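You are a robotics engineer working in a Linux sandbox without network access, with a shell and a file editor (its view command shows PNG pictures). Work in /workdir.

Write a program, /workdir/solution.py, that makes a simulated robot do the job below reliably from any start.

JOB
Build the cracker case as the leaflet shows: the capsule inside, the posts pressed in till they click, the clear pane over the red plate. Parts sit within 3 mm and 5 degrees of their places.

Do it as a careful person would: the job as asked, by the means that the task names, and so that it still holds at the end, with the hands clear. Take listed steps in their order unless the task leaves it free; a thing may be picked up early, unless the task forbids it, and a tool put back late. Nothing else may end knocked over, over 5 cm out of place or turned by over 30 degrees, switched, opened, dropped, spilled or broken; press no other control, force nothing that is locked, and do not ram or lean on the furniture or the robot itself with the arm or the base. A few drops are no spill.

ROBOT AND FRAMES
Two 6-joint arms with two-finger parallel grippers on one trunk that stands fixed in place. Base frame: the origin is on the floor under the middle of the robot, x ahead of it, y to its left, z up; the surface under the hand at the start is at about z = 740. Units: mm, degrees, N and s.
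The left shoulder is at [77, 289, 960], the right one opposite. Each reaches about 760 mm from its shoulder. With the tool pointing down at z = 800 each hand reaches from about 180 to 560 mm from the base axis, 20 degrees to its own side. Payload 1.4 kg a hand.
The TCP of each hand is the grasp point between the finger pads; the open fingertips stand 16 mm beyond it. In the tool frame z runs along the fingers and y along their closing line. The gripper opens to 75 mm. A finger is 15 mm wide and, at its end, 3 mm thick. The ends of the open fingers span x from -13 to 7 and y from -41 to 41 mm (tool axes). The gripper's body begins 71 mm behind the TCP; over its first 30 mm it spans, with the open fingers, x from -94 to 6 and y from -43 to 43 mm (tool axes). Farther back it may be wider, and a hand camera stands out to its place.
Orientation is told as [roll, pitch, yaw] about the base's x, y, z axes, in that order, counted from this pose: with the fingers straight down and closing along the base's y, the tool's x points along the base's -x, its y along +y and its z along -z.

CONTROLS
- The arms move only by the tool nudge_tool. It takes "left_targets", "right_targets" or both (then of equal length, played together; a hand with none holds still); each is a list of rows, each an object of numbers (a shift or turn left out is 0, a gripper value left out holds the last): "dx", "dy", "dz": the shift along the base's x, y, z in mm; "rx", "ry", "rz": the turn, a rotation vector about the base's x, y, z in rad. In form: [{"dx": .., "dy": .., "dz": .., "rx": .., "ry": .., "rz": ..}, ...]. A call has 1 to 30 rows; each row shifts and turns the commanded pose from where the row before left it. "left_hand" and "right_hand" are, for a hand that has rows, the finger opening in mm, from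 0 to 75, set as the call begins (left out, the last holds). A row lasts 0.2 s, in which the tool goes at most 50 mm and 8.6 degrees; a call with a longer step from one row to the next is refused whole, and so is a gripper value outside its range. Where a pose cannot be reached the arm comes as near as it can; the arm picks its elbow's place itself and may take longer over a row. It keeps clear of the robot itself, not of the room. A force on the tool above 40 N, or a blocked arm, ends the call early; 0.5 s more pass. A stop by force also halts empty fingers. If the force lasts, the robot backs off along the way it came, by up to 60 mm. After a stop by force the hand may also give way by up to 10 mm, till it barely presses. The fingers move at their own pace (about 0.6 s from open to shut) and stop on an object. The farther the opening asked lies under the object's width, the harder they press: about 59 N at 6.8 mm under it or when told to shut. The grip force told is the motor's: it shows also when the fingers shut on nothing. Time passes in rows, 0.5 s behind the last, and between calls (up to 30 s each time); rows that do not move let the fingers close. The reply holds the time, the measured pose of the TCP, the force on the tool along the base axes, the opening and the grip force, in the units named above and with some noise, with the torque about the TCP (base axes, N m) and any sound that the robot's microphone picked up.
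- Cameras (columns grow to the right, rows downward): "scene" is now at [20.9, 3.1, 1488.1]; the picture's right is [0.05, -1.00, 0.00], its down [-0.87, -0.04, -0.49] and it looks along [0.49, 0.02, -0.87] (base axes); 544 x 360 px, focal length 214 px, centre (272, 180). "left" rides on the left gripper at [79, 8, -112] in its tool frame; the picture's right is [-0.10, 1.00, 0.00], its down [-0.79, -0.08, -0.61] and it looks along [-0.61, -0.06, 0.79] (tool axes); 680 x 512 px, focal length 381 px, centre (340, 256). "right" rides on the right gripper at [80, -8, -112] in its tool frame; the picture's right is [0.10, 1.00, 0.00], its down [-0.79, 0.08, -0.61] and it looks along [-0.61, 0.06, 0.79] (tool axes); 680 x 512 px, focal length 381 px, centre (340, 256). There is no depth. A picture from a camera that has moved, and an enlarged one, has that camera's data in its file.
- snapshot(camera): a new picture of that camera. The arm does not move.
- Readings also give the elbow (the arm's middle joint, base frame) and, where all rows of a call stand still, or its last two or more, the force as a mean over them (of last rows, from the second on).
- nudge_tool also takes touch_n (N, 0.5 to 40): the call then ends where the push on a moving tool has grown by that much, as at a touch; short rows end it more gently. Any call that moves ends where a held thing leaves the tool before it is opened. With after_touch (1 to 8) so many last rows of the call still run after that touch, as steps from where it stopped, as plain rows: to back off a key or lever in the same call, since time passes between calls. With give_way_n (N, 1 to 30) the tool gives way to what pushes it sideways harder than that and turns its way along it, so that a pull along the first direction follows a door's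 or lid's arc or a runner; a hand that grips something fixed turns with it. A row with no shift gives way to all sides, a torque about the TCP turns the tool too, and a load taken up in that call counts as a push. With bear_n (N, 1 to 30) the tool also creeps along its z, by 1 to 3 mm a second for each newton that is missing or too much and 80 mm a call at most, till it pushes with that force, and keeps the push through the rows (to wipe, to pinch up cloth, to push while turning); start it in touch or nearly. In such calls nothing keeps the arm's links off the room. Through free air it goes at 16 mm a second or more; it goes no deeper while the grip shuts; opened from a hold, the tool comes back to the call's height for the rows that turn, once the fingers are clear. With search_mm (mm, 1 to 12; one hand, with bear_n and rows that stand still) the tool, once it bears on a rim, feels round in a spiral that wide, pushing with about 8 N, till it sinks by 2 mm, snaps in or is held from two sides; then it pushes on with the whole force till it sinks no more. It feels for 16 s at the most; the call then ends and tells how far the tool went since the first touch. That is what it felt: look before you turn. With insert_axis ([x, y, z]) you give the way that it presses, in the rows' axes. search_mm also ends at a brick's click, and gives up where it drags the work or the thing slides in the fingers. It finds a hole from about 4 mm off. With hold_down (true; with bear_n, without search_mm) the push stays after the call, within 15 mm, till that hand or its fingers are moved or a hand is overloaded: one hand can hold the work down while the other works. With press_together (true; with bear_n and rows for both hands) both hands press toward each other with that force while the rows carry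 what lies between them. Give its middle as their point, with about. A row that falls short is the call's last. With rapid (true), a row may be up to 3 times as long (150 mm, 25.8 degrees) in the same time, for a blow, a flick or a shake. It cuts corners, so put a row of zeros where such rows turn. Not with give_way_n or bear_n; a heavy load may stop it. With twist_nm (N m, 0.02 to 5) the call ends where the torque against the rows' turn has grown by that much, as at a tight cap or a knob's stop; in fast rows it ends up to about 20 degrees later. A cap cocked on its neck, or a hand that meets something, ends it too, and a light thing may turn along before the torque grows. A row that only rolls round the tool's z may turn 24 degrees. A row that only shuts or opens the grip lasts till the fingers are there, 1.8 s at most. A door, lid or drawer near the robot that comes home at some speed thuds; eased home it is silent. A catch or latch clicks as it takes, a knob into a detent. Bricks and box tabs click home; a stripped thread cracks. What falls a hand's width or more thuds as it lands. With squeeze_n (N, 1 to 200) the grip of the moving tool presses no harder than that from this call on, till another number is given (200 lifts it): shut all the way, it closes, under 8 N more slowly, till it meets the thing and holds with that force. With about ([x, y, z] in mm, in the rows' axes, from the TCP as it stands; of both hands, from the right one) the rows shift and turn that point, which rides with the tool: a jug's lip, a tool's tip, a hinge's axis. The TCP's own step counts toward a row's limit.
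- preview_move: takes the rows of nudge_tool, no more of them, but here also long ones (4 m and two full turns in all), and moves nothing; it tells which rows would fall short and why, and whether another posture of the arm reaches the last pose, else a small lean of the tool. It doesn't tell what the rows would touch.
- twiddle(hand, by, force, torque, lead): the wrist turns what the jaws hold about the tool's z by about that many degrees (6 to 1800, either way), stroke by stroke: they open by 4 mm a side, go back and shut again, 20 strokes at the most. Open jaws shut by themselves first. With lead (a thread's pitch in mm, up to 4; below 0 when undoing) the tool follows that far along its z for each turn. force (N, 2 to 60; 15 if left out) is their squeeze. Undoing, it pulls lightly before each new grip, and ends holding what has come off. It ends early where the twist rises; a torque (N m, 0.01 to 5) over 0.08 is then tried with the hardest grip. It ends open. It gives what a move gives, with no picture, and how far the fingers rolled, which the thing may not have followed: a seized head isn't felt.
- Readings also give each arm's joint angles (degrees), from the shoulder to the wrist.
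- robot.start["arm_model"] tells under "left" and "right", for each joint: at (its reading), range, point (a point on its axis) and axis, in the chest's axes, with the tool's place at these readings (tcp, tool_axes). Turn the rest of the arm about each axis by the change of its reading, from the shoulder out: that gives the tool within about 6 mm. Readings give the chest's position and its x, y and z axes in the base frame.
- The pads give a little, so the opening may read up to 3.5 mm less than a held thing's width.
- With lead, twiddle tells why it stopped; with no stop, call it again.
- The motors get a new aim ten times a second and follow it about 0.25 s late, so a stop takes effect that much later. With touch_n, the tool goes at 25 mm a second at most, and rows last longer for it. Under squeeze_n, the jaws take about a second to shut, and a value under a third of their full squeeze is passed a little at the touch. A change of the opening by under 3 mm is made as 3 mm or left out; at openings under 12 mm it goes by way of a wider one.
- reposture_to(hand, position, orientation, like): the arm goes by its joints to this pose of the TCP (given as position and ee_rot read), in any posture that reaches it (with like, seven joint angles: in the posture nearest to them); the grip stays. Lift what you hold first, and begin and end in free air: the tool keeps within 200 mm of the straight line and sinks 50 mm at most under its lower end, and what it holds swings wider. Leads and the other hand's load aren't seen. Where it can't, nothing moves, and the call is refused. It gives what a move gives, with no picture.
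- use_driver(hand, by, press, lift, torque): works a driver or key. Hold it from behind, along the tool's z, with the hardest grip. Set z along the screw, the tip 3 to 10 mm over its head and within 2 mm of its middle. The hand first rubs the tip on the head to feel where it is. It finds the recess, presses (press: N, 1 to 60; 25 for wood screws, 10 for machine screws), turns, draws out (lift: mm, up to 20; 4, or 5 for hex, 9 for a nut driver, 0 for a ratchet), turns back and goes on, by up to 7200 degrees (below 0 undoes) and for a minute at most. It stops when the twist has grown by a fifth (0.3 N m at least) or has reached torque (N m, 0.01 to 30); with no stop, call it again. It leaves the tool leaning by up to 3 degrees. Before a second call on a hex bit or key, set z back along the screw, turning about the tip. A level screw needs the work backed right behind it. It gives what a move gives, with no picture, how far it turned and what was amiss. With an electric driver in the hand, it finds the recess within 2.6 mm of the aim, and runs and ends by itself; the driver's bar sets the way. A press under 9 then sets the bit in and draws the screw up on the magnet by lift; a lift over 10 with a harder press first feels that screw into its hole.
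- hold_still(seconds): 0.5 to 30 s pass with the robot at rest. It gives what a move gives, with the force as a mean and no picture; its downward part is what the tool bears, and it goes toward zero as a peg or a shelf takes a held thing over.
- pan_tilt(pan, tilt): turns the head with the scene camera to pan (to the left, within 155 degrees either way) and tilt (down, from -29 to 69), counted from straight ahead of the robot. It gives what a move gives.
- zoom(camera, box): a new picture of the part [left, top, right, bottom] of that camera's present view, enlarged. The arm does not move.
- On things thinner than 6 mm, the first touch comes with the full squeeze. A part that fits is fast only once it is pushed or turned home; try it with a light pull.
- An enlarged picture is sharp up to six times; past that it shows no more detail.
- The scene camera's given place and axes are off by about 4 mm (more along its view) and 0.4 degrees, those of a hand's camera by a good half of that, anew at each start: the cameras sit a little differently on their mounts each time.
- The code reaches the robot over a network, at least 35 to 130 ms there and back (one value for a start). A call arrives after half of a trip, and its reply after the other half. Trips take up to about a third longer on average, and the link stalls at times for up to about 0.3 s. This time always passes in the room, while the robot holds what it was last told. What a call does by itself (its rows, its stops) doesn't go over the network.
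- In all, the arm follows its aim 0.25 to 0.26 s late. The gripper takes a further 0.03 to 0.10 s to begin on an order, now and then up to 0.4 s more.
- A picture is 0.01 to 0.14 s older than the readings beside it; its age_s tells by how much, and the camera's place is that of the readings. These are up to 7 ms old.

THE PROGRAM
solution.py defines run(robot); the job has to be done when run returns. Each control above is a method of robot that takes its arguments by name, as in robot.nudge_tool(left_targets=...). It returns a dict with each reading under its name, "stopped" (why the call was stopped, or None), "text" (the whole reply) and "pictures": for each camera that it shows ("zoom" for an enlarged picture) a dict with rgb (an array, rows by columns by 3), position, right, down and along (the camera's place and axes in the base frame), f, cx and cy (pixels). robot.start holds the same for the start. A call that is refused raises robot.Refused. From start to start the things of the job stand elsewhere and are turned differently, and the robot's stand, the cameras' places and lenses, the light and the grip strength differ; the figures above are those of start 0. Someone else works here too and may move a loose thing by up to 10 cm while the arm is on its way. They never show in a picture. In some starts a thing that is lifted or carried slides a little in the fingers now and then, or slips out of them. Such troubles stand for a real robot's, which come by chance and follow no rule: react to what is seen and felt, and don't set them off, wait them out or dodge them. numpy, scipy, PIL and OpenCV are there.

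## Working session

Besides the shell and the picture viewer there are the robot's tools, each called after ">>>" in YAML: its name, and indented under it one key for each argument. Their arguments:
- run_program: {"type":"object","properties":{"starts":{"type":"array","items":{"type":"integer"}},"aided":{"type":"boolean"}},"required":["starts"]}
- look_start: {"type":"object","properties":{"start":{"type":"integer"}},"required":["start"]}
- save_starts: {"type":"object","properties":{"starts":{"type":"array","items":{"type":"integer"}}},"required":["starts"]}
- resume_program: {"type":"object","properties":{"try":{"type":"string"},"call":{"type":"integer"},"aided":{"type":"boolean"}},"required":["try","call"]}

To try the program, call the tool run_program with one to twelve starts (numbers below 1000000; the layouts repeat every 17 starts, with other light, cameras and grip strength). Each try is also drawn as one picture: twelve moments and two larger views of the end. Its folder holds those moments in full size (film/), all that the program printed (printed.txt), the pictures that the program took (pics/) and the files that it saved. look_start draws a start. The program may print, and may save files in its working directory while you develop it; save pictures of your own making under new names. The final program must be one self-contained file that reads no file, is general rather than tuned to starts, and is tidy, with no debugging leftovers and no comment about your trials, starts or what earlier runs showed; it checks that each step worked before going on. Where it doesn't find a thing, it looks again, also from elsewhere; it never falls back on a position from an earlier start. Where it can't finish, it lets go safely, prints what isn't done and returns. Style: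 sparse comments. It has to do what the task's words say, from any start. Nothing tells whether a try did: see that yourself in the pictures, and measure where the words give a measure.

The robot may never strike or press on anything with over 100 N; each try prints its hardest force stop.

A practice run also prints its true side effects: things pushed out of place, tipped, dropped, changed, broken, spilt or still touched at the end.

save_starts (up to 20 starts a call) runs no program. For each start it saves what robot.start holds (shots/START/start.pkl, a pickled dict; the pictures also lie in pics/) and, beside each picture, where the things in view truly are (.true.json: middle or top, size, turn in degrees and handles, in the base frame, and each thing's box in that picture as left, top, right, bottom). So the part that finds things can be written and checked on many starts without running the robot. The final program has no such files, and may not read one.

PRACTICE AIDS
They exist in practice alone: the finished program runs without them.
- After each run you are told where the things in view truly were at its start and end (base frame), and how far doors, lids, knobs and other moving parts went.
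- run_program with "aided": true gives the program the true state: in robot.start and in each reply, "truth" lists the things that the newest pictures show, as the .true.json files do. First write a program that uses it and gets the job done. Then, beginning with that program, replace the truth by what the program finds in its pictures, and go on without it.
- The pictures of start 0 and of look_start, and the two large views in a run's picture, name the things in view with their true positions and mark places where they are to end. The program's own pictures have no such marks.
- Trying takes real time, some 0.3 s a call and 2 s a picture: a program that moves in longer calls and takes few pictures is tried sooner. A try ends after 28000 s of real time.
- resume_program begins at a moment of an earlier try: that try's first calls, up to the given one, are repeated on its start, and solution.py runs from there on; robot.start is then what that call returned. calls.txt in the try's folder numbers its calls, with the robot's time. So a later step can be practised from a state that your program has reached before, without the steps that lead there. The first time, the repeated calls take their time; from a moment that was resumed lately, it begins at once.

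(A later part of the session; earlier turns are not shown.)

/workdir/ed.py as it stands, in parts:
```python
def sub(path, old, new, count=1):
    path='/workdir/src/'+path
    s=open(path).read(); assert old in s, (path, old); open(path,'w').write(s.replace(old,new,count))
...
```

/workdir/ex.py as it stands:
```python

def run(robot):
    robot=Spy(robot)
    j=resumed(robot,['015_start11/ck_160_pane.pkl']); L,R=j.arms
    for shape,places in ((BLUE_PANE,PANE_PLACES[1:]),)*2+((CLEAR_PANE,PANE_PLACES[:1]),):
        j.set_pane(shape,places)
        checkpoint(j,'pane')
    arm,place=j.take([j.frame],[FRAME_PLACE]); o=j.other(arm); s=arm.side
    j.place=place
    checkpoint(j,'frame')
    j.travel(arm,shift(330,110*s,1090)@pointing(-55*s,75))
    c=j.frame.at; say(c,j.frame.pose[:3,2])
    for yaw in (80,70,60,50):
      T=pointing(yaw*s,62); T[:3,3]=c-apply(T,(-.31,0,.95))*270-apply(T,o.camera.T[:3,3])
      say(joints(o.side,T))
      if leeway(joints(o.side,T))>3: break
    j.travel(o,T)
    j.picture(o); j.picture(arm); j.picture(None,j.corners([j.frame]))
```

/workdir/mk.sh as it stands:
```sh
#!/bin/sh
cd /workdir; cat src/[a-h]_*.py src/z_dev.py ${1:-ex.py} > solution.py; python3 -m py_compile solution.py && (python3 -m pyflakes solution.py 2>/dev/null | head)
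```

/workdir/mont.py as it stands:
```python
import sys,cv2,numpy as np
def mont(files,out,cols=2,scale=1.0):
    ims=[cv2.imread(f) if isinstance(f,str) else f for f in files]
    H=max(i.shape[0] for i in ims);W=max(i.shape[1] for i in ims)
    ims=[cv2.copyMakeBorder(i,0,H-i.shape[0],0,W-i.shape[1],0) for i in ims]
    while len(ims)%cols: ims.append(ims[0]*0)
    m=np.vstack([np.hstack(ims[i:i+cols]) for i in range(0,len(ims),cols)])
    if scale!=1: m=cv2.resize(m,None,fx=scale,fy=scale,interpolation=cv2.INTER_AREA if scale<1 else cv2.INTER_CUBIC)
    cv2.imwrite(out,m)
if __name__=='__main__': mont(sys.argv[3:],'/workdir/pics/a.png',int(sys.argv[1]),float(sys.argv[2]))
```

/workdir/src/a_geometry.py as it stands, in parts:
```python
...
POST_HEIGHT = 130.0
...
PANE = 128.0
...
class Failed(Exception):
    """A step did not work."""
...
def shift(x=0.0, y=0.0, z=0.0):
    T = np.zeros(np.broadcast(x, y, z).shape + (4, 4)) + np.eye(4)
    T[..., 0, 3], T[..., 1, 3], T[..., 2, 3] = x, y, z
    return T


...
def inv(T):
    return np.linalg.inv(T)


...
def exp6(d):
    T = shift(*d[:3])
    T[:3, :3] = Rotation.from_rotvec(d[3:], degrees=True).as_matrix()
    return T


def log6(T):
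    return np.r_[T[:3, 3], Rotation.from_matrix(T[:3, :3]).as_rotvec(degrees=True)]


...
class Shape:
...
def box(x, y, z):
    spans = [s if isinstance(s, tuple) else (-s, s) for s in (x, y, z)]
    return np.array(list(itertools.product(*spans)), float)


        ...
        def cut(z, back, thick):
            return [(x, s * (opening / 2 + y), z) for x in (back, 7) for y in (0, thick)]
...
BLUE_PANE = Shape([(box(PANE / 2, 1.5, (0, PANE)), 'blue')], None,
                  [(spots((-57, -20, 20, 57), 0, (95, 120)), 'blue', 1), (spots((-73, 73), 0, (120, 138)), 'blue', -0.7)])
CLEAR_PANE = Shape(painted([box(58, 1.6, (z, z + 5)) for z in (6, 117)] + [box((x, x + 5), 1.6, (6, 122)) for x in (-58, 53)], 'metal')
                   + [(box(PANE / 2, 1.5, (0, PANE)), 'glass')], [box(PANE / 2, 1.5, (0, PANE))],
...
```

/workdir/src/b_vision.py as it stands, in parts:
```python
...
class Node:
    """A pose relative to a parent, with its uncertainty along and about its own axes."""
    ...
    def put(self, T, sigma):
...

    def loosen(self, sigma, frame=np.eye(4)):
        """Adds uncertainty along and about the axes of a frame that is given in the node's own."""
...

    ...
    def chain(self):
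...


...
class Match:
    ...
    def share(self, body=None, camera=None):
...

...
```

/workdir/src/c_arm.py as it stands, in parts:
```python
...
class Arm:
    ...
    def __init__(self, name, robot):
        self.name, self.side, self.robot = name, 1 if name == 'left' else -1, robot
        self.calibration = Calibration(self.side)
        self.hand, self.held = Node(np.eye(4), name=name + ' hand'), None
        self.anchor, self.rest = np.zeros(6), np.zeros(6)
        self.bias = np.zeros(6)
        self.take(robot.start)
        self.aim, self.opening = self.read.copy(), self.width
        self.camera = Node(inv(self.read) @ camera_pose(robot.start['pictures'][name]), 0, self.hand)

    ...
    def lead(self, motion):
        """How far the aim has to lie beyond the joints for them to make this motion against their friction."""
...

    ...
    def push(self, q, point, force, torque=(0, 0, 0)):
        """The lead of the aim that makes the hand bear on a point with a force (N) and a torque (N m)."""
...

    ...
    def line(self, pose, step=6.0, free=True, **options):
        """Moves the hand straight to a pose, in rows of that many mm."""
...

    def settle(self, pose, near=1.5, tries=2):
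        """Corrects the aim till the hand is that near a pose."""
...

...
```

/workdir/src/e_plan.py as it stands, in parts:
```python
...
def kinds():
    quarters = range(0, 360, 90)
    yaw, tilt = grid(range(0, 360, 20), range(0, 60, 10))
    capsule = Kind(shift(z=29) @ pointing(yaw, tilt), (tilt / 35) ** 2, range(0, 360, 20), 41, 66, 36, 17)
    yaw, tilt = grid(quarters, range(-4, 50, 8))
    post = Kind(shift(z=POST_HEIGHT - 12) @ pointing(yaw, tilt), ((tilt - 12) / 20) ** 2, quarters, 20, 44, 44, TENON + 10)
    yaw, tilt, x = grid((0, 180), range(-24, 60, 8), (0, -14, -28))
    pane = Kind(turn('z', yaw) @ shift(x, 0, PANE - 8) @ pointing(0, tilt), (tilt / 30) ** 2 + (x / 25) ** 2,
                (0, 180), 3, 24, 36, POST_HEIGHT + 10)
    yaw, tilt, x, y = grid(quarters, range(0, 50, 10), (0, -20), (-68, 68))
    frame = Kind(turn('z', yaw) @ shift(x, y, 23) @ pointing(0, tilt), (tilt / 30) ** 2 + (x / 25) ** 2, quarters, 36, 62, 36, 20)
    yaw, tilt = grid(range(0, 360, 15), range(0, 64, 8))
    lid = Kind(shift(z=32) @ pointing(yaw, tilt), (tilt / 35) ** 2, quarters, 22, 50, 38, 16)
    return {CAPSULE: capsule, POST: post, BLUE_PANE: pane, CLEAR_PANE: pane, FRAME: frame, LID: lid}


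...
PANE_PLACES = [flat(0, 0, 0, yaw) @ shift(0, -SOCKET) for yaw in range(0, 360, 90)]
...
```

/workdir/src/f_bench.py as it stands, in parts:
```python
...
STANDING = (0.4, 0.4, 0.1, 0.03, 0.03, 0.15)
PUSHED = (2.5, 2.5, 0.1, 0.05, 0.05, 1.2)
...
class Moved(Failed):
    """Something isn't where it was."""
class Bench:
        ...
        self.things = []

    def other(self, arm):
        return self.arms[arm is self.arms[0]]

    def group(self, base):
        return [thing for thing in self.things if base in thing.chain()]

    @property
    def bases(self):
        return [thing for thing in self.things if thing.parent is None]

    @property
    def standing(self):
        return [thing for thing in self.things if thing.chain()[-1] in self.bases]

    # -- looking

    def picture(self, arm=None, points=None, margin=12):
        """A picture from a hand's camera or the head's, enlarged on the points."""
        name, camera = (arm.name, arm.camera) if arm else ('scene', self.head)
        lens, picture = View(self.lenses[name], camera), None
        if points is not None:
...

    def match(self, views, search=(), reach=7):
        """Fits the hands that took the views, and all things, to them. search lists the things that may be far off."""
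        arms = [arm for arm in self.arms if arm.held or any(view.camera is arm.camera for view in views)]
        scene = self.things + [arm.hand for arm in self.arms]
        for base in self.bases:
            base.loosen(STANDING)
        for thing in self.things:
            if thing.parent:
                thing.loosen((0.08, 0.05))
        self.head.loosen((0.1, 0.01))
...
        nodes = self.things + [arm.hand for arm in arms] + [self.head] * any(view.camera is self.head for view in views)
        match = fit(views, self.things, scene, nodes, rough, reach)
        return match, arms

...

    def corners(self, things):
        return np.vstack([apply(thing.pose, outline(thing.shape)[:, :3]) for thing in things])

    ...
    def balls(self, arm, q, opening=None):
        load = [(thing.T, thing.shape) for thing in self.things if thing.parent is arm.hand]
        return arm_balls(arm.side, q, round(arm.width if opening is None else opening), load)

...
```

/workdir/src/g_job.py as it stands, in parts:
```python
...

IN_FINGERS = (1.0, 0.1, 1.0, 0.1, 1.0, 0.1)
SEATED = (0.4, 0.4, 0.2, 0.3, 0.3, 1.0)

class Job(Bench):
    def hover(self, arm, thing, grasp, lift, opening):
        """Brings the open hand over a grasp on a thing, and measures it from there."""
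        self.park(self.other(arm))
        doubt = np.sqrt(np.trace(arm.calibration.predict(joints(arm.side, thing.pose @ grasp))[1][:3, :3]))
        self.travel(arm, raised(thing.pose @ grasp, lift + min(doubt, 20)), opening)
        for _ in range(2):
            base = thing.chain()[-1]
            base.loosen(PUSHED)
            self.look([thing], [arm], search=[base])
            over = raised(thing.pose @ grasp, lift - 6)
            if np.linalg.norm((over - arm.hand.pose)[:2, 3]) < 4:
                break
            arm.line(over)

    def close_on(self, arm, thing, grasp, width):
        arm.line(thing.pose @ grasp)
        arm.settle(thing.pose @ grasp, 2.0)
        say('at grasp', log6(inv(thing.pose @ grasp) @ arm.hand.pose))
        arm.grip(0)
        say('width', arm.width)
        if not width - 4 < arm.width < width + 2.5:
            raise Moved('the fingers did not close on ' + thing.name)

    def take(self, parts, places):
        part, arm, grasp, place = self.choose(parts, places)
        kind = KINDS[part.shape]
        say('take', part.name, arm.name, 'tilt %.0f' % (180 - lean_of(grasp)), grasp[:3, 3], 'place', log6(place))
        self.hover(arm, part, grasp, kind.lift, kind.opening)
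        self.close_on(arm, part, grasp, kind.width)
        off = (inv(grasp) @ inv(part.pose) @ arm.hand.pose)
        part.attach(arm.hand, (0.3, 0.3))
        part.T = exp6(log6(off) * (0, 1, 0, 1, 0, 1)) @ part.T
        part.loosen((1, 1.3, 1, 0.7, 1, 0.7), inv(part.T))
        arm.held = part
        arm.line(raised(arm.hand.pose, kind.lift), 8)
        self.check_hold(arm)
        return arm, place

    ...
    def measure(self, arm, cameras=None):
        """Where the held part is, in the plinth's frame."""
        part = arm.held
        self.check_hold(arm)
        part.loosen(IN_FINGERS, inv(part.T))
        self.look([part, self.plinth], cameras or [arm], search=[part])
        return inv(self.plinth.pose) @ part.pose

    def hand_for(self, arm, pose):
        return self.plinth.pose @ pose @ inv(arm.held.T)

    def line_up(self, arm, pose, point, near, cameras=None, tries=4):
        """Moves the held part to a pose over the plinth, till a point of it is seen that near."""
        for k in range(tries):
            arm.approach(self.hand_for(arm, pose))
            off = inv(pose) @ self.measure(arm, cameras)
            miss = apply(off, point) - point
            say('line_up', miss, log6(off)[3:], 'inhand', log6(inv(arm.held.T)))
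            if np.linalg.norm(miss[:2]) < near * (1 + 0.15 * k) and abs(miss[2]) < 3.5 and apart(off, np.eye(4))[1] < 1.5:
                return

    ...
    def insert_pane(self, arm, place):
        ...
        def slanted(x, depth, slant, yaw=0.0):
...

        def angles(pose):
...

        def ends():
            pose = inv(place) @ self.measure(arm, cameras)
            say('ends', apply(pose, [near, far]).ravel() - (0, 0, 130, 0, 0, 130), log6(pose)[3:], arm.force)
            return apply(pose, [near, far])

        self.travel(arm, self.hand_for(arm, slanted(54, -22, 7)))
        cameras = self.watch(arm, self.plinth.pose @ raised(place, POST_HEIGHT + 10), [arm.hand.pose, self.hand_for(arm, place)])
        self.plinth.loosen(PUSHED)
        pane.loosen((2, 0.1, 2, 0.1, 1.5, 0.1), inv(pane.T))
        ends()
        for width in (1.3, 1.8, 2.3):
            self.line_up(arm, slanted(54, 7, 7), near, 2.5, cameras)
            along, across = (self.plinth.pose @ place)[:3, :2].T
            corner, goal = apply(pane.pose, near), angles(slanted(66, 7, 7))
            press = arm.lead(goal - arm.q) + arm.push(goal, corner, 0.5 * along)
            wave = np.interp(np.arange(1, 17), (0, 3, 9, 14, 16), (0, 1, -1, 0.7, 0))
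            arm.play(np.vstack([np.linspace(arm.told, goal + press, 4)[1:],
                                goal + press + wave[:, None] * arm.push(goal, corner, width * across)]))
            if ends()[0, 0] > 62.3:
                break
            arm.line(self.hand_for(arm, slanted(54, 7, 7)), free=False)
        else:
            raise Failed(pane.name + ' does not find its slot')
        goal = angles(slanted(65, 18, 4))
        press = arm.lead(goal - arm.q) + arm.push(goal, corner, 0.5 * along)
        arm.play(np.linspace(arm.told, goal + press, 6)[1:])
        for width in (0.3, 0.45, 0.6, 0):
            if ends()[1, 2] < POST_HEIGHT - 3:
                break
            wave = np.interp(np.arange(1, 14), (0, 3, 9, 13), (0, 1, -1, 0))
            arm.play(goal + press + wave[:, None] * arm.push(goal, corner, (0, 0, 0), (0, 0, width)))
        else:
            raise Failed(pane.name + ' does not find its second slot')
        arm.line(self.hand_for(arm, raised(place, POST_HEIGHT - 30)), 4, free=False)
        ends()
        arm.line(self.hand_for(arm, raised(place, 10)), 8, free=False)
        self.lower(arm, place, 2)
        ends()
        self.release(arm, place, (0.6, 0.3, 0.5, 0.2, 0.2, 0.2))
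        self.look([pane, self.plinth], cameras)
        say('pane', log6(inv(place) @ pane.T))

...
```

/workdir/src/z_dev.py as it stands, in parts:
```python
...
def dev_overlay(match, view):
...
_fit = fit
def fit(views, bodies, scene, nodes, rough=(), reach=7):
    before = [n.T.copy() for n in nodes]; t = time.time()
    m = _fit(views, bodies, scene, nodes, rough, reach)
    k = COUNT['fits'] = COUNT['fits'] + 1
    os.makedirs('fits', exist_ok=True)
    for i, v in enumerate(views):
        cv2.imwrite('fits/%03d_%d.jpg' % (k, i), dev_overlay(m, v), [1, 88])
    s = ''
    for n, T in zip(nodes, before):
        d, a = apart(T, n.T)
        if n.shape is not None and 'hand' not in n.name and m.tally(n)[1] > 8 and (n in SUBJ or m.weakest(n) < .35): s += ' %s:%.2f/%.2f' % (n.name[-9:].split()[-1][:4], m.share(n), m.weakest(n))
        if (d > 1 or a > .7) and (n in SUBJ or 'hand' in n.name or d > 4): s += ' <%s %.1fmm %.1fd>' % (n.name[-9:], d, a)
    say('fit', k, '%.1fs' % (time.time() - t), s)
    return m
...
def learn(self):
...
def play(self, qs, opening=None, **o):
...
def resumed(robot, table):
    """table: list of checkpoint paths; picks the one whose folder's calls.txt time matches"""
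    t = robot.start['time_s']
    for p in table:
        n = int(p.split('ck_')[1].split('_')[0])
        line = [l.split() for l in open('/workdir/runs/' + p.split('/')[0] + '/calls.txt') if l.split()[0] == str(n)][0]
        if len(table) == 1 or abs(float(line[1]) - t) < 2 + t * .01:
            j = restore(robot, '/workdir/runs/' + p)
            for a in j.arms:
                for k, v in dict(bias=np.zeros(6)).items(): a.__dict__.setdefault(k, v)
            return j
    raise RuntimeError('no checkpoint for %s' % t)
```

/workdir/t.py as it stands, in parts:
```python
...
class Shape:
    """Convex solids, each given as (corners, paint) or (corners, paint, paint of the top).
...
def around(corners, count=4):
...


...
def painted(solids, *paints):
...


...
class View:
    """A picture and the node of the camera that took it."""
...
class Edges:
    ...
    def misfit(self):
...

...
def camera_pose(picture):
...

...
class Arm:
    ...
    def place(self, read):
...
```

```bash
cd /workdir; cut -c1-170 runs/016_start11/log.txt | grep -v ' fit ' ; grep ' fit ' runs/016_start11/log.txt | tail -16 | cut -c1-150; f=$(ls runs/016_start11/fits/*|tail -12|sed -n '1,2p;11,12p'); python3 mont.py 2 1.0 $f
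```

```text
[160] choose [1.6 4.6 1.7 4.7] (0, 1) 0
[160] take a blue pane right tilt 24 [  0.   0. 120.] place [ 0. 70.  0.  0.  0. -0.]
[167] at grasp [-0.3 -0.3 -0.9  0.1 -0.2 -0.1]
[168] width 2.3
[171] watch 2.233517429857265 285.0 50.0 340.0 70.0
[174] ends [ 57.5  -2.   22.2 -69.6  -3.5  37.8] [0.4 7.  0.6] [-1.5 -2.3 -1.7]
[177] line_up [2.4 1.6 1.1] [-0.  -1.1  0.2] inhand [  0.9   1.  121.4 175.8  -0.3 -37.1]
[180] line_up [1.7 0.7 0.5] [ 0.4 -0.3  0.4] inhand [  0.8   0.9 121.4 175.8  -0.3 -37.1]
[183] ends [ 63.6   1.   -6.7 -63.3   1.5  10.1] [ 0.2  7.6 -0.2] [ 2.6  1.3 -0.4]
[186] ends [ 63.4   0.7 -16.  -64.2   0.8  -6. ] [ 0.2  4.5 -0.1] [ 0.  -1.4 -2.4]
[189] ends [ 63.7   0.6 -29.7 -64.3   0.8 -30.1] [-0.1 -0.2 -0.1] [-3.3 -1.2 -2.6]
[193] ends [  63.5    0.1 -130.   -64.5    0.1 -129.7] [-0.1  0.1  0. ] [0.  0.2 3.8]
[198] pane [-0.1  0.2 -0.   0.2  0.1 -0. ]
[198] == checkpoint pane sim 292 real 170
[198] choose [4.2] (0,) 0
[198] take a blue pane right tilt 48 [  0.   0. 120.] place [-70.   0.   0.   0.   0.  90.]
[203] at grasp [ 1.   1.4 -0.2 -0.1  0.1 -0. ]
[204] width 2.1
[206] watch 2.7097642785825533 0.0 50.0 280.0 40.1544368834338
[209] ends [ 56.7  -3.3  20.7 -70.5  -1.9  35.2] [ 0.2  6.5 -0.6] [ 0.8 -0.3  0.9]
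[212] line_up [ 3.9 -0.1 -2.8] [ 0.2 -0.4 -0.6] inhand [  1.    0.6 125.1 164.5   0.2 -72.8]
[215] line_up [ 0.1 -0.8  0.3] [-0.2 -0.2  0.1] inhand [  0.7   0.6 124.9 164.4   0.2 -72.8]
[218] ends [ 63.8  -0.   -6.2 -63.2  -1.3  10. ] [0.5 7.3 0.5] [ 0.7  1.3 -1.7]
[221] ends [ 63.4   0.9 -13.4 -64.2   0.7  -3.4] [0.5 4.5 0.1] [1.8 0.7 1.2]
[224] ends [ 62.8  -0.2 -27.2 -65.2  -0.1 -27.5] [ 0.2 -0.1 -0.1] [-6.4 -3.1 -2.9]
[228] ends [  64.6    1.1 -129.2  -63.4    0.4 -129.4] [ 0.3 -0.1  0.3] [-0.9 -1.3  2.3]
[233] pane [-0.2  0.   0.4 -0.2  0.1  0.2]
[233] == checkpoint pane sim 342 real 261
[233] choose [2.4] (0,) 0
[233] take the clear pane right tilt 40 [  0.   0. 120.] place [  0. -70.   0.   0.   0.   0.]
[238] at grasp [-1.5 -1.2 -0.6 -0.  -0.3 -0. ]
[239] width 2.1
[241] watch 2.9478915003014774 285.0 50.0 280.0 37.17886529946988
[244] ends [ 54.8   6.   11.4 -71.9   1.5  28.7] [0.8 7.8 1.9] [-1.4 -6.4 -3. ]
[247] line_up [ 4.6 -1.4 -0.9] [ 0.2 -0.8  0.6] inhand [  -1.    -2.   127.5 -169.     2.    59.3]
[250] line_up [ 1.3  1.2 -0.5] [ 0.3 -0.6  0.1] inhand [  -1.1   -2.1  127.4 -168.8    1.9   59.5]
[253] ends [ 63.3   1.5  -7.7 -63.5   2.2   9.4] [ 0.1  7.7 -0.3] [ 1.6 -0.3 -2.2]
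[256] ends [ 63.    0.9 -10.2 -64.4   0.4   1.9] [-0.1  5.4  0.2] [-0.4 -0.3  1.6]
[259] ends [ 62.4   0.9 -10.  -65.    0.5   2. ] [-0.2  5.4  0.2] [-0.8 -2.5 -1. ]
[262] ends [ 62.6   0.3  -9.5 -64.9   0.8   2. ] [-0.3  5.2 -0.2] [-1.9 -2.3  0.2]
[265] ends [ 63.2  -0.9 -12.2 -64.3  -0.5  -2.1] [-0.2  4.6 -0.2] [-0.3 -0.1  0.6]
[212] fit 61 0.3s  plin:0.81/0.50 pane:0.68/0.29 pane:0.94/0.92 <blue pane 3.0mm 0.2d> <ight hand 2.8mm 0.6d>
[215] fit 62 0.2s  plin:0.83/0.50 pane:0.91/0.90
[218] fit 63 0.3s  plin:0.85/0.50 pane:0.94/0.93 <ight hand 2.1mm 0.3d>
[221] fit 64 0.3s  plin:0.84/0.50 pane:0.95/0.95 <ight hand 1.4mm 0.2d>
[224] fit 65 0.3s  plin:0.83/0.50 pane:0.94/0.91
[228] fit 66 0.5s  plin:0.79/0.61 pane:0.70/0.50 <left hand 1.1mm 0.1d> <ight hand 1.8mm 0.3d>
[233] fit 67 0.4s  plin:0.81/0.50 pane:0.67/0.52 <ight hand 1.1mm 0.3d>
[236] fit 68 0.4s  pane:0.75/0.48 <ight hand 2.0mm 0.2d>
[244] fit 69 0.5s  plin:0.87/0.73 <he plinth 1.3mm 0.4d> pane:0.72/0.67 <lear pane 6.4mm 2.2d> <left hand 3.6mm 0.8d> <ight hand 4.2mm 0.4d>
[247] fit 70 0.4s  plin:0.87/0.73 pane:0.77/0.65 <lear pane 1.7mm 0.1d> <ight hand 2.4mm 0.2d>
[250] fit 71 0.4s  plin:0.85/0.73 pane:0.79/0.76
[253] fit 72 0.4s  plin:0.83/0.73 pane:0.74/0.63
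[256] fit 73 0.5s  plin:0.85/0.73 pane:0.76/0.66 <ight hand 2.0mm 0.2d>
[259] fit 74 0.5s  plin:0.87/0.73 pane:0.75/0.66
[262] fit 75 0.4s  plin:0.87/0.73 pane:0.76/0.66
[265] fit 76 0.5s  plin:0.85/0.73 pane:0.77/0.63
```

View /workdir/pics/a.png

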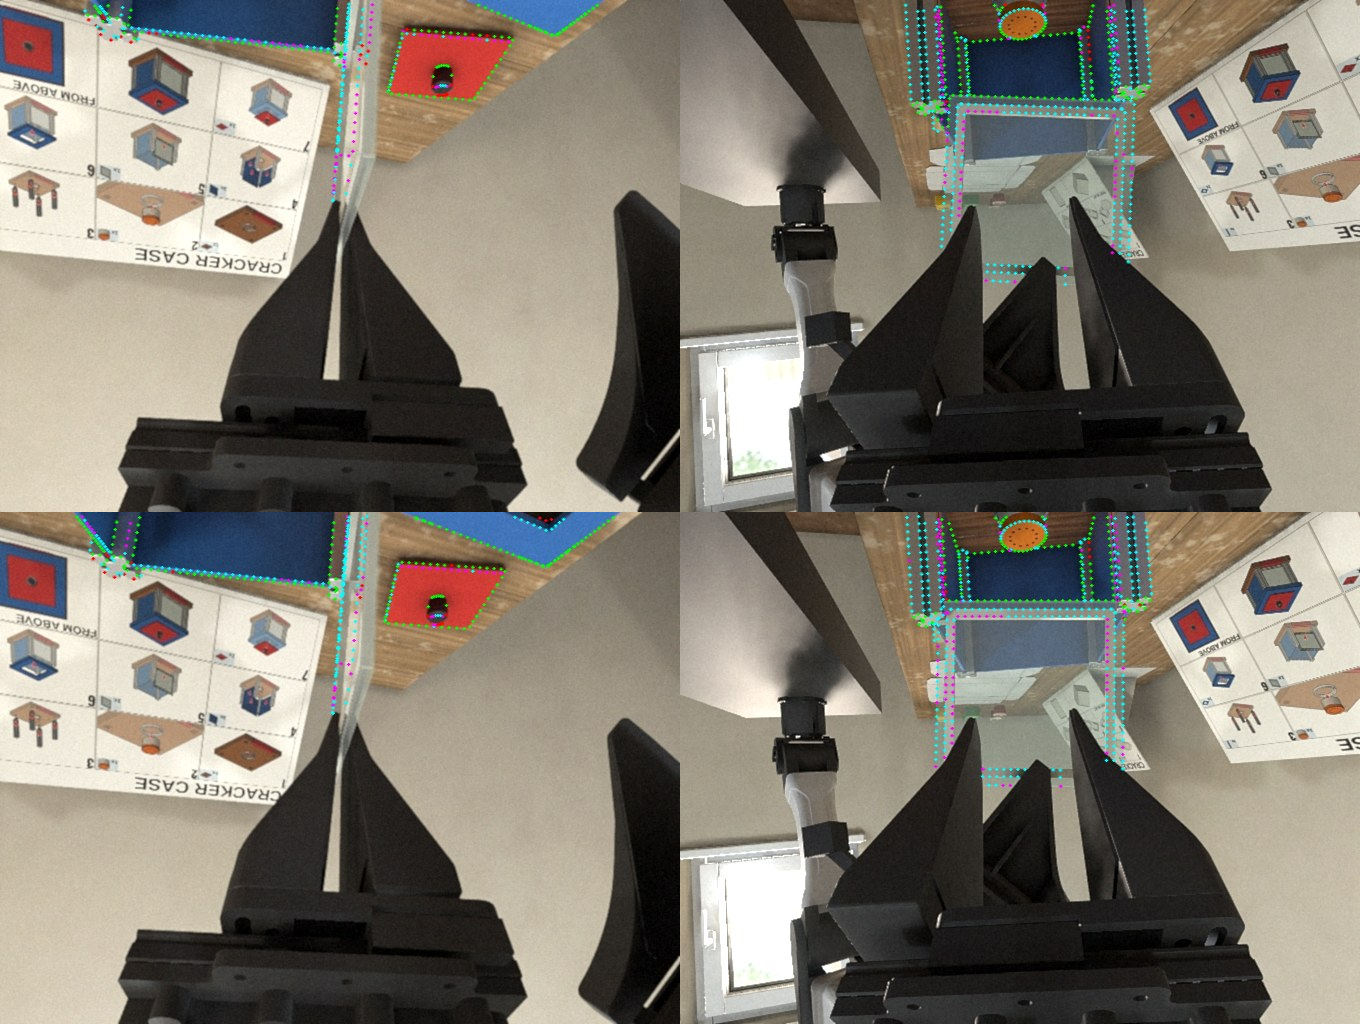

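```bash
cd /workdir; python3 - <<'E'
import cv2,glob
from mont import mont
l=sorted(glob.glob('runs/016_start11/pics/*left.png'));r=sorted(glob.glob('runs/016_start11/pics/*right.png'))
a=cv2.imread(l[-8])[70:300,230:480]; b=cv2.imread('runs/016_start11/fits/069_1.jpg')[70:300,230:480]
c=cv2.imread(r[-8])[0:230,300:420]
mont([a,b,c],'pics/a.png',3,2.4)
E
```

```text
(no output)
```

View /workdir/pics/a.png

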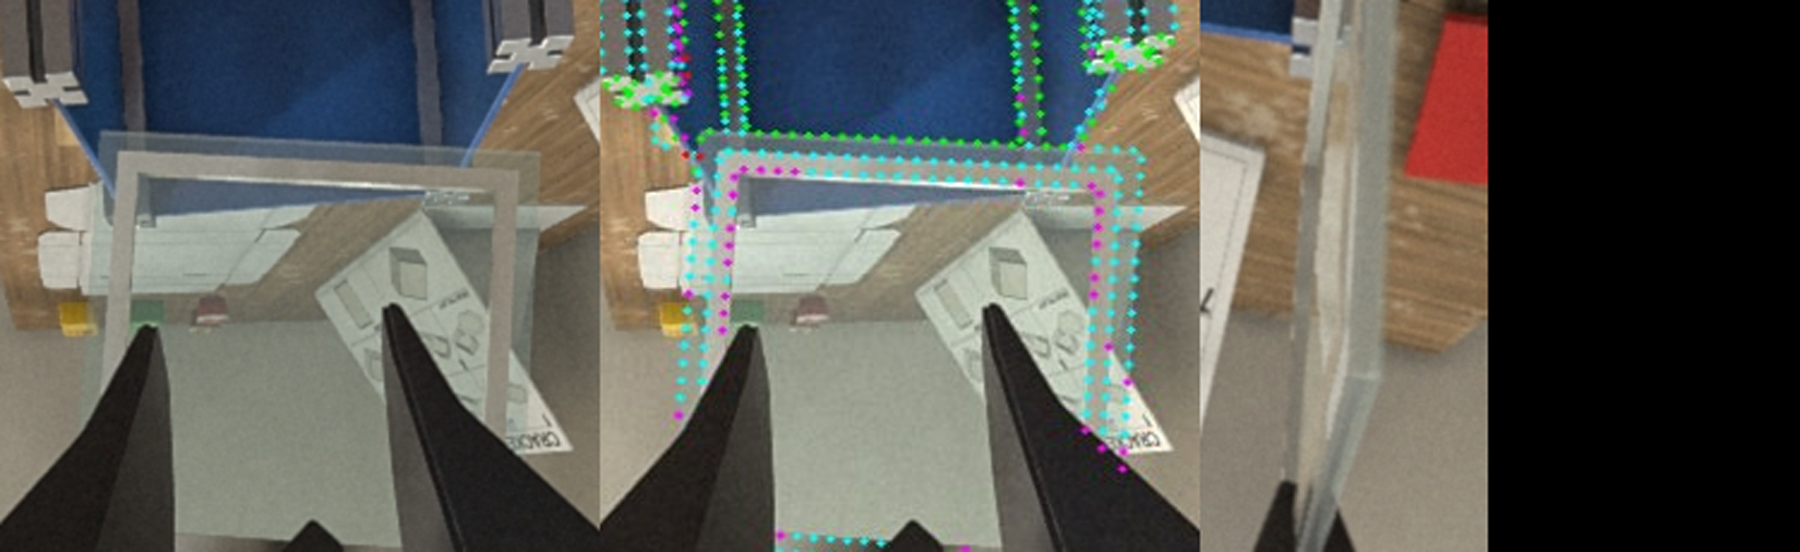

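```bash
cd /workdir; python3 - <<'E'
from ed import *
sub('a_geometry.py', "[box(58, 1.6, (z, z + 5)) for z in (6, 117)] + [box((x, x + 5), 1.6, (6, 122)) for x in (-58, 53)]", "[box(58, 1.7, (z, z + 6)) for z in (6, 116)] + [box((x, x + 6), 1.7, (6, 122)) for x in (-58, 52)]")
sub('e_plan.py', "shift(x, 0, PANE - 8)", "shift(x, 0, PANE - 13)")
sub('e_plan.py', "(0, 180), 3, 24, 36,", "(0, 180), 3, 24, 42,")
sub('c_arm.py', "        self.anchor, self.rest", "        self.jaws = Node(np.eye(4), (0, 1.3, 0, 0.35, 0, 0.35), self.hand, name=name + ' jaws')\n        self.anchor, self.rest")
sub('c_arm.py', "    @property\n    def told(", '''    @property
    def load(self):
        """The held part's pose in the hand."""
        return self.jaws.T @ self.held.T

    @property
    def told(''')
sub('f_bench.py', "load = [(thing.T, thing.shape) for thing in self.things if thing.parent is arm.hand]", "load = [(arm.load, arm.held.shape)] if arm.held else []")
cut('f_bench.py', "    def match(", "    def corners(", '''    def match(self, views, arms, search, slack):
        """Fits the hands and all things to the views, after the things in search are loosened by slack."""
        for base in self.bases:
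            base.loosen(STANDING)
        for thing in self.things:
            if thing.parent:
                thing.loosen((0.08, 0.05))
        for thing in search:
            if thing.parent:
                thing.loosen(np.multiply(SLID, slack), inv(thing.T))
            else:
                thing.loosen(np.multiply(PUSHED, slack))
        self.head.loosen((0.1, 0.01))
        rough = [([view], self.standing, view.camera.parent) for view in views if view.camera.parent]
        rough += [(views, self.group(thing), thing) for thing in search]
        rough += [([view for view in views if view.camera is arm.camera], [arm.held], arm.jaws) for arm in arms if arm.held]
        nodes = self.things + [arm.hand for arm in arms] + [arm.jaws for arm in arms if arm.held]
        nodes += [self.head] * any(view.camera is self.head for view in views)
        return fit(views, self.things, self.things + [arm.hand for arm in self.arms], nodes, rough)

    def look(self, subjects, cameras, points=None, search=(), least=0.45):
        """Measures the subjects with these cameras (arms, or None for the head's); keeps nothing if they don't match."""
        views = [self.picture(arm, points) for arm in cameras]
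        arms = [arm for arm in self.arms if arm.held or arm in cameras]
        nodes = self.things + [node for arm in self.arms for node in (arm.hand, arm.jaws)] + [self.head]

        def state():
            return [(node.T, node.cov) for node in nodes]

        def restore(saved):
            for node, (T, cov) in zip(nodes, saved):
                node.T, node.cov = T, cov

        before, outcomes = state(), []
        for slack in (1, 3.5)[:1 + bool(search)]:
            restore(before)
            match = self.match(views, arms, search, slack)
            shares = [match.share(thing) for thing in subjects]
            outcomes.append((sum(shares) - 0.01 * slack, shares, match, state()))
            if min(shares) > 0.76:
                break
        _, shares, match, after = max(outcomes, key=lambda outcome: outcome[0])
        if min(shares) < least:
            restore(before)
            raise Moved(subjects[np.argmin(shares)].name + ' is not seen where it was')
        restore(after)
        for arm in arms:
            if match.share(camera=arm.camera) > 0.4 or arm.held in subjects:
                arm.learn()
        return match

''')
sub('f_bench.py', "FOUND = ", "SLID = (1.2, 0, 1.2, 0, 1.2, 0)\nFOUND = ")
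sub('g_job.py', "IN_FINGERS = (1.0, 0.1, 1.0, 0.1, 1.0, 0.1)\n", "")
sub('g_job.py', """            base = thing.chain()[-1]
            base.loosen(PUSHED)
            self.look([thing], [arm], search=[base])
""", """            self.look([thing], [arm], search=thing.chain()[-1:])
""")
cut('g_job.py', "        off = (inv(grasp) @", "        arm.held = part", '''        off = log6(inv(arm.jaws.pose) @ part.pose @ grasp)
        part.parent = arm.jaws
        part.put(exp6(off * (1, 0, 1, 0, 1, 0)) @ inv(grasp), (0, 0, 0, 0, 0, 1.5 * (part is self.lid)))
        part.loosen((1, 0.15, 1, 0.25, 1, 0.15), inv(part.T))
''')
sub('g_job.py', """        arm.line(thing.pose @ grasp)
        arm.settle(thing.pose @ grasp, 2.0)
""", """        pose = thing.pose @ grasp @ inv(arm.jaws.T)
        arm.line(pose)
        arm.settle(pose, 2.5)
""")
sub('g_job.py', "        part.loosen(IN_FINGERS, inv(part.T))\n", "")
sub('g_job.py', "@ inv(arm.held.T)\n\n    def line_up", "@ inv(arm.load)\n\n    def line_up")
sub('g_job.py', "'inhand', log6(inv(arm.held.T)))", "'inhand', log6(inv(arm.held.T))[:3], 'jaws', log6(arm.jaws.T)[1::2])")
sub('g_job.py', "pane.loosen((2, 0.1, 2, 0.1, 1.5, 0.1), inv(pane.T))", "pane.loosen(SLID, inv(pane.T))")
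sub('g_job.py', "> 62.3", "> 61.6")
cut('g_job.py', "        goal = angles(slanted(65, 18, 4))", "        else:\n            raise Failed(pane.name + ' does not find its second", '''        for depth, width in ((19, 0), (19, 0.35), (21, 0.5), (23, 0.6), (25, 0.7)):
            goal = angles(slanted(65, depth, 4))
            goal += arm.lead(goal - arm.q) + arm.push(goal, corner, 0.5 * along)
            wave = np.interp(np.arange(1, 14 if width else 2), (0, 3, 9, 13), (0, 1, -1, 0))
            arm.play(np.vstack([np.linspace(arm.told, goal, 3 if width else 6)[1:],
                                goal + wave[:, None] * arm.push(goal, corner, (0, 0, 0), (0, 0, width))]))
            if ends()[1, 2] < POST_HEIGHT - 3.5:
                break
''')
s=open('src/z_dev.py').read()
s=s.replace("dict(bias=np.zeros(6))","dict(bias=np.zeros(6), jaws=Node(np.eye(4), (0, 1.3, 0, 0.35, 0, 0.35), a.hand, name='jaws'))")
s=s.replace("'hand' not in n.name and","'hand' not in n.name and 'jaws' not in n.name and")
open('src/z_dev.py','w').write(s)
s=open('ex.py').read()
s=s.replace('015_start11/ck_160_pane','016_start11/ck_233_pane').replace("((BLUE_PANE,PANE_PLACES[1:]),)*2+","")
open('ex.py','w').write(s)
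E
./mk.sh
```

```text
(no output)
```

>>> resume_program:
  try: "016_start11"
  call: 233

```text
start 11: the program ran to its end; ended at 425 s after 46 calls; force stops 0; side effects: cc frame is still touched; picture: runs/017_start11/film.png
truly, at the start (base frame, mm): case plinth middle [351.0, 48.0, 755.0], turned -166.0 degrees; blue pane middle [543.0, -225.0, 814.0], turned -104.0 degrees; blue pane middle [411.0, -193.0, 814.0], turned -104.0 degrees; blue pane middle [499.0, -214.0, 814.0], turned -104.0 degrees; clear pane middle [455.0, -204.0, 814.0], turned -104.0 degrees; drying capsule middle [550.0, -36.0, 756.0], turned -137.0 degrees; top frame middle [388.0, 282.0, 750.0], turned -93.0 degrees; case lid middle [581.0, 298.0, 758.0], turned -74.0 degrees; slotted post middle [299.0, -116.0, 820.0], turned -89.0 degrees; slotted post middle [300.0, -168.0, 820.0], turned -89.0 degrees; slotted post middle [301.0, -220.0, 820.0], turned -89.0 degrees; slotted post middle [302.0, -272.0, 820.0], turned -89.0 degrees; white cracker box left lid wing middle [285.0, -517.0, 741.0], turned to 0.0 degrees (shut 90.0, open 0.0); white cracker box lid flap middle [395.0, -424.0, 741.0], turned to 0.0 degrees (shut 90.0, open 0.0); white cracker box lid middle [395.0, -520.0, 741.0], turned to 0.0 degrees (shut 90.0, open 0.0); white cracker box left back ear middle [275.0, -621.0, 741.0], turned to 0.0 degrees (shut 90.0, open 0.0)
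truly, at the end (base frame, mm): case plinth middle [351.0, 48.0, 755.0], turned -166.0 degrees; blue pane middle [419.0, 64.0, 829.0], turned -76.0 degrees; blue pane middle [283.0, 31.0, 828.0], turned -76.0 degrees; blue pane middle [369.0, -20.0, 828.0], turned -166.0 degrees; clear pane middle [334.0, 115.0, 829.0], turned -166.0 degrees; top frame middle [289.0, 63.0, 1079.0], turned -144.0 degrees; case lid middle [581.0, 298.0, 758.0], turned -74.0 degrees; slotted post middle [402.0, 132.0, 823.0], turned 14.0 degrees; slotted post middle [266.0, 98.0, 822.0], turned -76.0 degrees; slotted post middle [300.0, -38.0, 822.0], turned 14.0 degrees; post holder middle [300.0, -193.0, 751.0], turned -89.0 degrees
truly, parts that move: white cracker box left lid wing turns from 90 (shut) to 0 (open) degrees: 0 at the start, 0 to 0 on the way, 0 at the end; white cracker box lid flap turns from 90 (shut) to 0 (open) degrees: 0 at the start, 0 to 0 on the way, 0 at the end; white cracker box lid turns from 90 (shut) to 0 (open) degrees: 0 at the start, 0 to 0 on the way, 0 at the end; white cracker box left back ear turns from 90 (shut) to 0 (open) degrees: 0 at the start, 0 to 0 on the way, 0 at the end; white cracker box left side turns from 90 (shut) to 0 (open) degrees: 0 at the start, 0 to 0 on the way, 0 at the end
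```

```bash
cd /workdir; cut -c1-170 runs/017_start11/log.txt; f=$(ls runs/017_start11/pics/*.png|tail -3); python3 mont.py 2 1.0 $f $(ls runs/017_start11/fits/*|tail -1)
```

```text
[233] choose [2.5] (0,) 0
[233] take the clear pane right tilt 40 [  0.   0. 115.] place [  0. -70.   0.   0.   0.   0.]
[236] fit 68 0.4s  pane:0.72/0.36 <ight hand 1.9mm 0.2d>
[236] fit 69 0.4s  pane:0.73/0.31 <ight hand 2.0mm 0.2d>
[238] at grasp [-0.4  0.4 -0.  -0.2 -0.3 -0.1]
[239] width 2.3
[241] watch 2.8926477395557413 285.0 50.0 280.0 37.96285910619703
[244] fit 70 0.5s  plin:0.83/0.73 pane:0.75/0.66 <lear pane 2.2mm 0.4d> <left hand 3.2mm 0.8d> <ight hand 3.4mm 0.4d>
[244] fit 71 0.5s  plin:0.83/0.51 pane:0.80/0.76 <lear pane 2.6mm 0.4d> <left hand 2.8mm 0.8d> <ight hand 2.4mm 0.4d>
[244] ends [ 59.2   2.7  19.2 -68.2   1.6  32.1] [1.1 5.8 0.5] [-2.2 -5.2 -3.5]
[247] fit 72 0.5s  plin:0.82/0.73 pane:0.80/0.75
[247] line_up [ 4.2 -0.  -1.7] [ 0.5 -0.9  0.5] inhand [  0.5   0.  117.8] jaws [0.9 0.3 0. ]
[250] fit 73 0.4s  plin:0.83/0.73 pane:0.82/0.81
[250] line_up [2.1 1.  0.7] [ 0.2 -0.5  0.3] inhand [  0.5   0.  117.7] jaws [0.9 0.3 0. ]
[253] fit 74 0.5s  plin:0.83/0.73 pane:0.81/0.79
[253] ends [ 63.6  -0.6  -6.8 -63.3   0.2  10.2] [-0.2  7.6 -0.3] [ 1.6 -0.3  0.3]
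[256] fit 75 0.5s  plin:0.83/0.73 pane:0.83/0.78 <ight hand 1.2mm 0.1d>
[256] ends [ 63.1  -1.3 -15.4 -64.5  -1.6  -4.8] [-0.2  4.7  0.1] [-0.4 -1.9 -1.1]
[259] fit 76 0.5s  plin:0.83/0.73 pane:0.80/0.76 <ight hand 1.2mm 0.2d>
[259] ends [ 64.3  -1.1 -26.2 -63.7  -1.5 -25.6] [-0.7  0.3  0.2] [-1.2 -2.3 -1. ]
[263] fit 77 0.6s  plin:0.80/0.50 pane:0.78/0.68 <lear pane 1.6mm 0.3d> <ight hand 2.4mm 0.3d>
[263] ends [  63.9   -0.7 -129.9  -64.1   -1.  -129.1] [-0.4  0.3  0.2] [-1.3 -1.9  3.5]
[268] fit 78 0.5s  plin:0.77/0.50 pane:0.78/0.66
[268] pane [ 0.2 -0.4  0.6 -0.1  0.3  0.3]
[268] == checkpoint pane sim 396 real 184
[268] choose [1.8] (0,) 0
[268] take the top frame left tilt 10 [ -0. -68.  23.] place [  0.   0. 120.   0.   0.   0.]
[271] fit 79 0.2s  fram:0.81/0.83 <top frame 1.1mm 0.7d> <left hand 4.5mm 1.2d>
[272] at grasp [-0.9 -0.  -0.5 -0.1 -0.2 -0. ]
[273] width 35.5
[274] == checkpoint frame sim 413 real 198
[275] [ 285.8   56.9 1071.9] [-0.5  0.7  0.5]
[275] [ 31.6 -23.7 104.6  47.7  41.3  27.9]
```

View /workdir/pics/a.png

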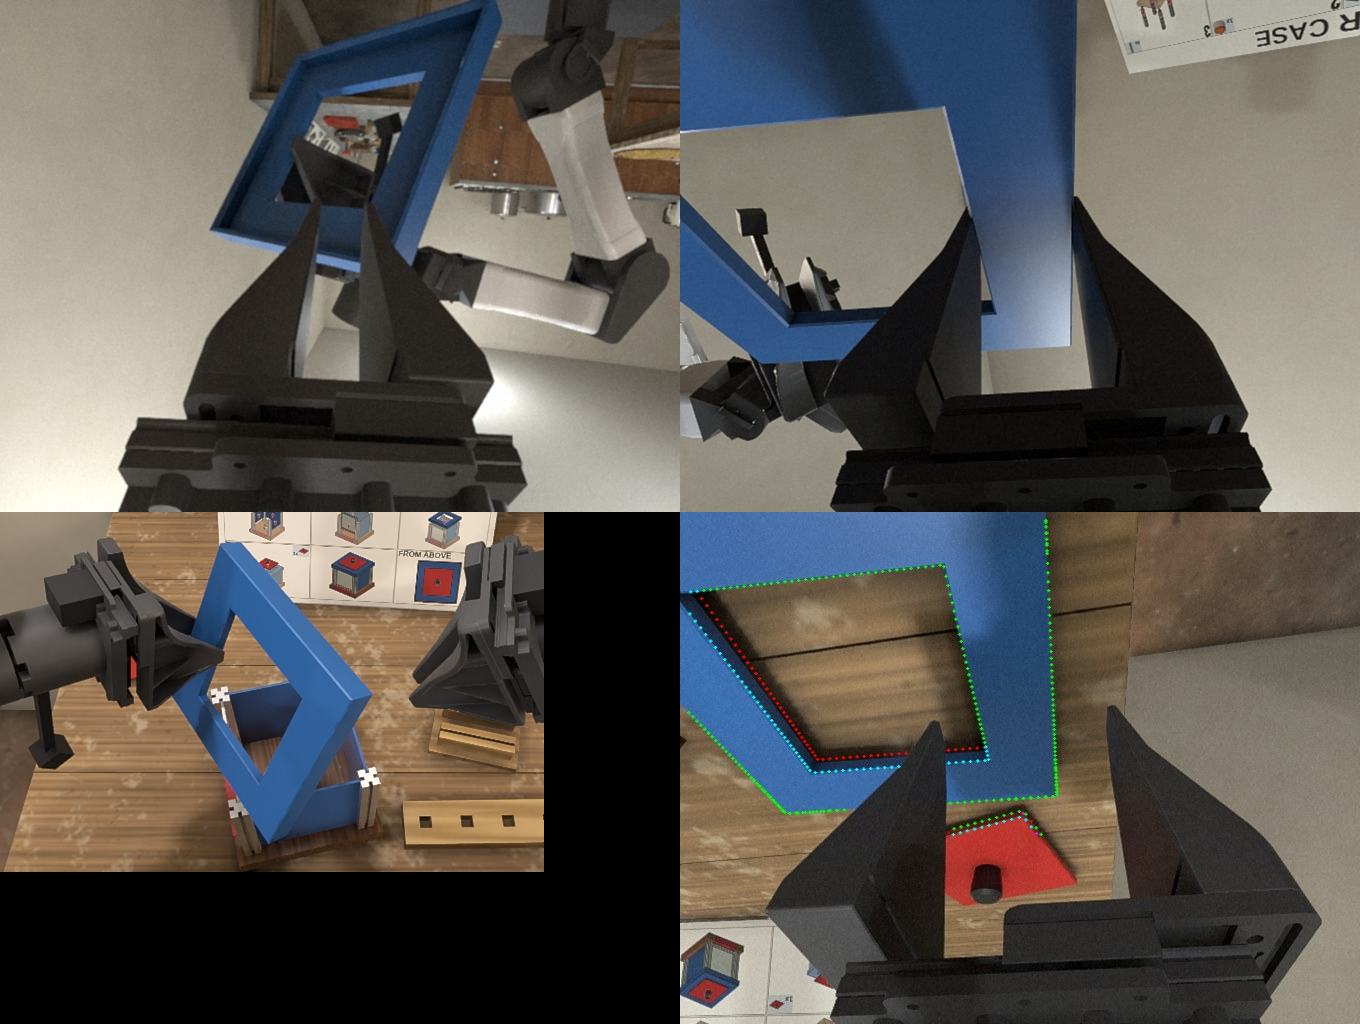

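```bash
cd /workdir; cat > off.py <<'E'
import json,glob
from mont import mont
def pic(path):
    d=json.load(open(path[:-4]+'.json')); d['rgb']=cv2.imread(path)[:,:,::-1]; return d
E
cat > t2.py <<'E'
j=restore(None,'runs/017_start11/ck_274_frame.pkl'); L,R=j.arms
ps=sorted(glob.glob('runs/017_start11/pics/*.png'))[-3:]
V=[]
for p,a in zip(ps,(R,L)):
    d=pic(p); a.place(camera_pose(d)@inv(a.camera.T)); V.append(View(d,a.camera))
fr=j.frame; fr.loosen((2,2))
m=_fit(V,[fr],[fr,L.hand,R.hand],[fr,R.hand],[([V[0]],[fr],R.hand)])
T=[(n.T,n.cov) for n in (fr,R.hand)]
for inner in (81,81.5,82,82.5,83):
  s=''
  for deep in (10,11,12,13,14):
    fr.shape=Shape(painted(around(box((50, 86), 86, (deep, 20))) + around(box((inner, 86), 86, (0, deep))), 'blue'))
    for n,(a,b) in zip((fr,R.hand),T): n.T,n.cov=a,b+np.eye(6)*.3
    m=_fit(V,[fr],[fr,L.hand,R.hand],[fr,R.hand])
    r=np.concatenate([np.where(e.strength>.1,np.abs(e.misfit()),9).min(1) for e in m.groups])
    s+=' %.3f/%.3f'%(m.share(fr),np.minimum(r,1.5).mean())
    if (inner,deep)==(82,12): im=dev_overlay(m,V[0])
  print(inner,s)
mont([im[0:290,190:520],cv2.imread(ps[0])[0:290,190:520]],'pics/a.png',2,2.3)
E
cat src/[a-h]_*.py src/z_dev.py off.py t2.py > t.py; python3 t.py
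```

```text
81  0.671/0.871 0.718/0.766 0.775/0.733 0.832/0.705 0.781/0.813
81.5  0.682/0.861 0.734/0.775 0.779/0.753 0.831/0.710 0.773/0.800
82  0.685/0.845 0.718/0.758 0.779/0.749 0.827/0.708 0.767/0.786
82.5  0.708/0.807 0.753/0.721 0.790/0.740 0.833/0.697 0.766/0.764
83  0.719/0.771 0.754/0.686 0.804/0.721 0.848/0.685 0.788/0.731
```

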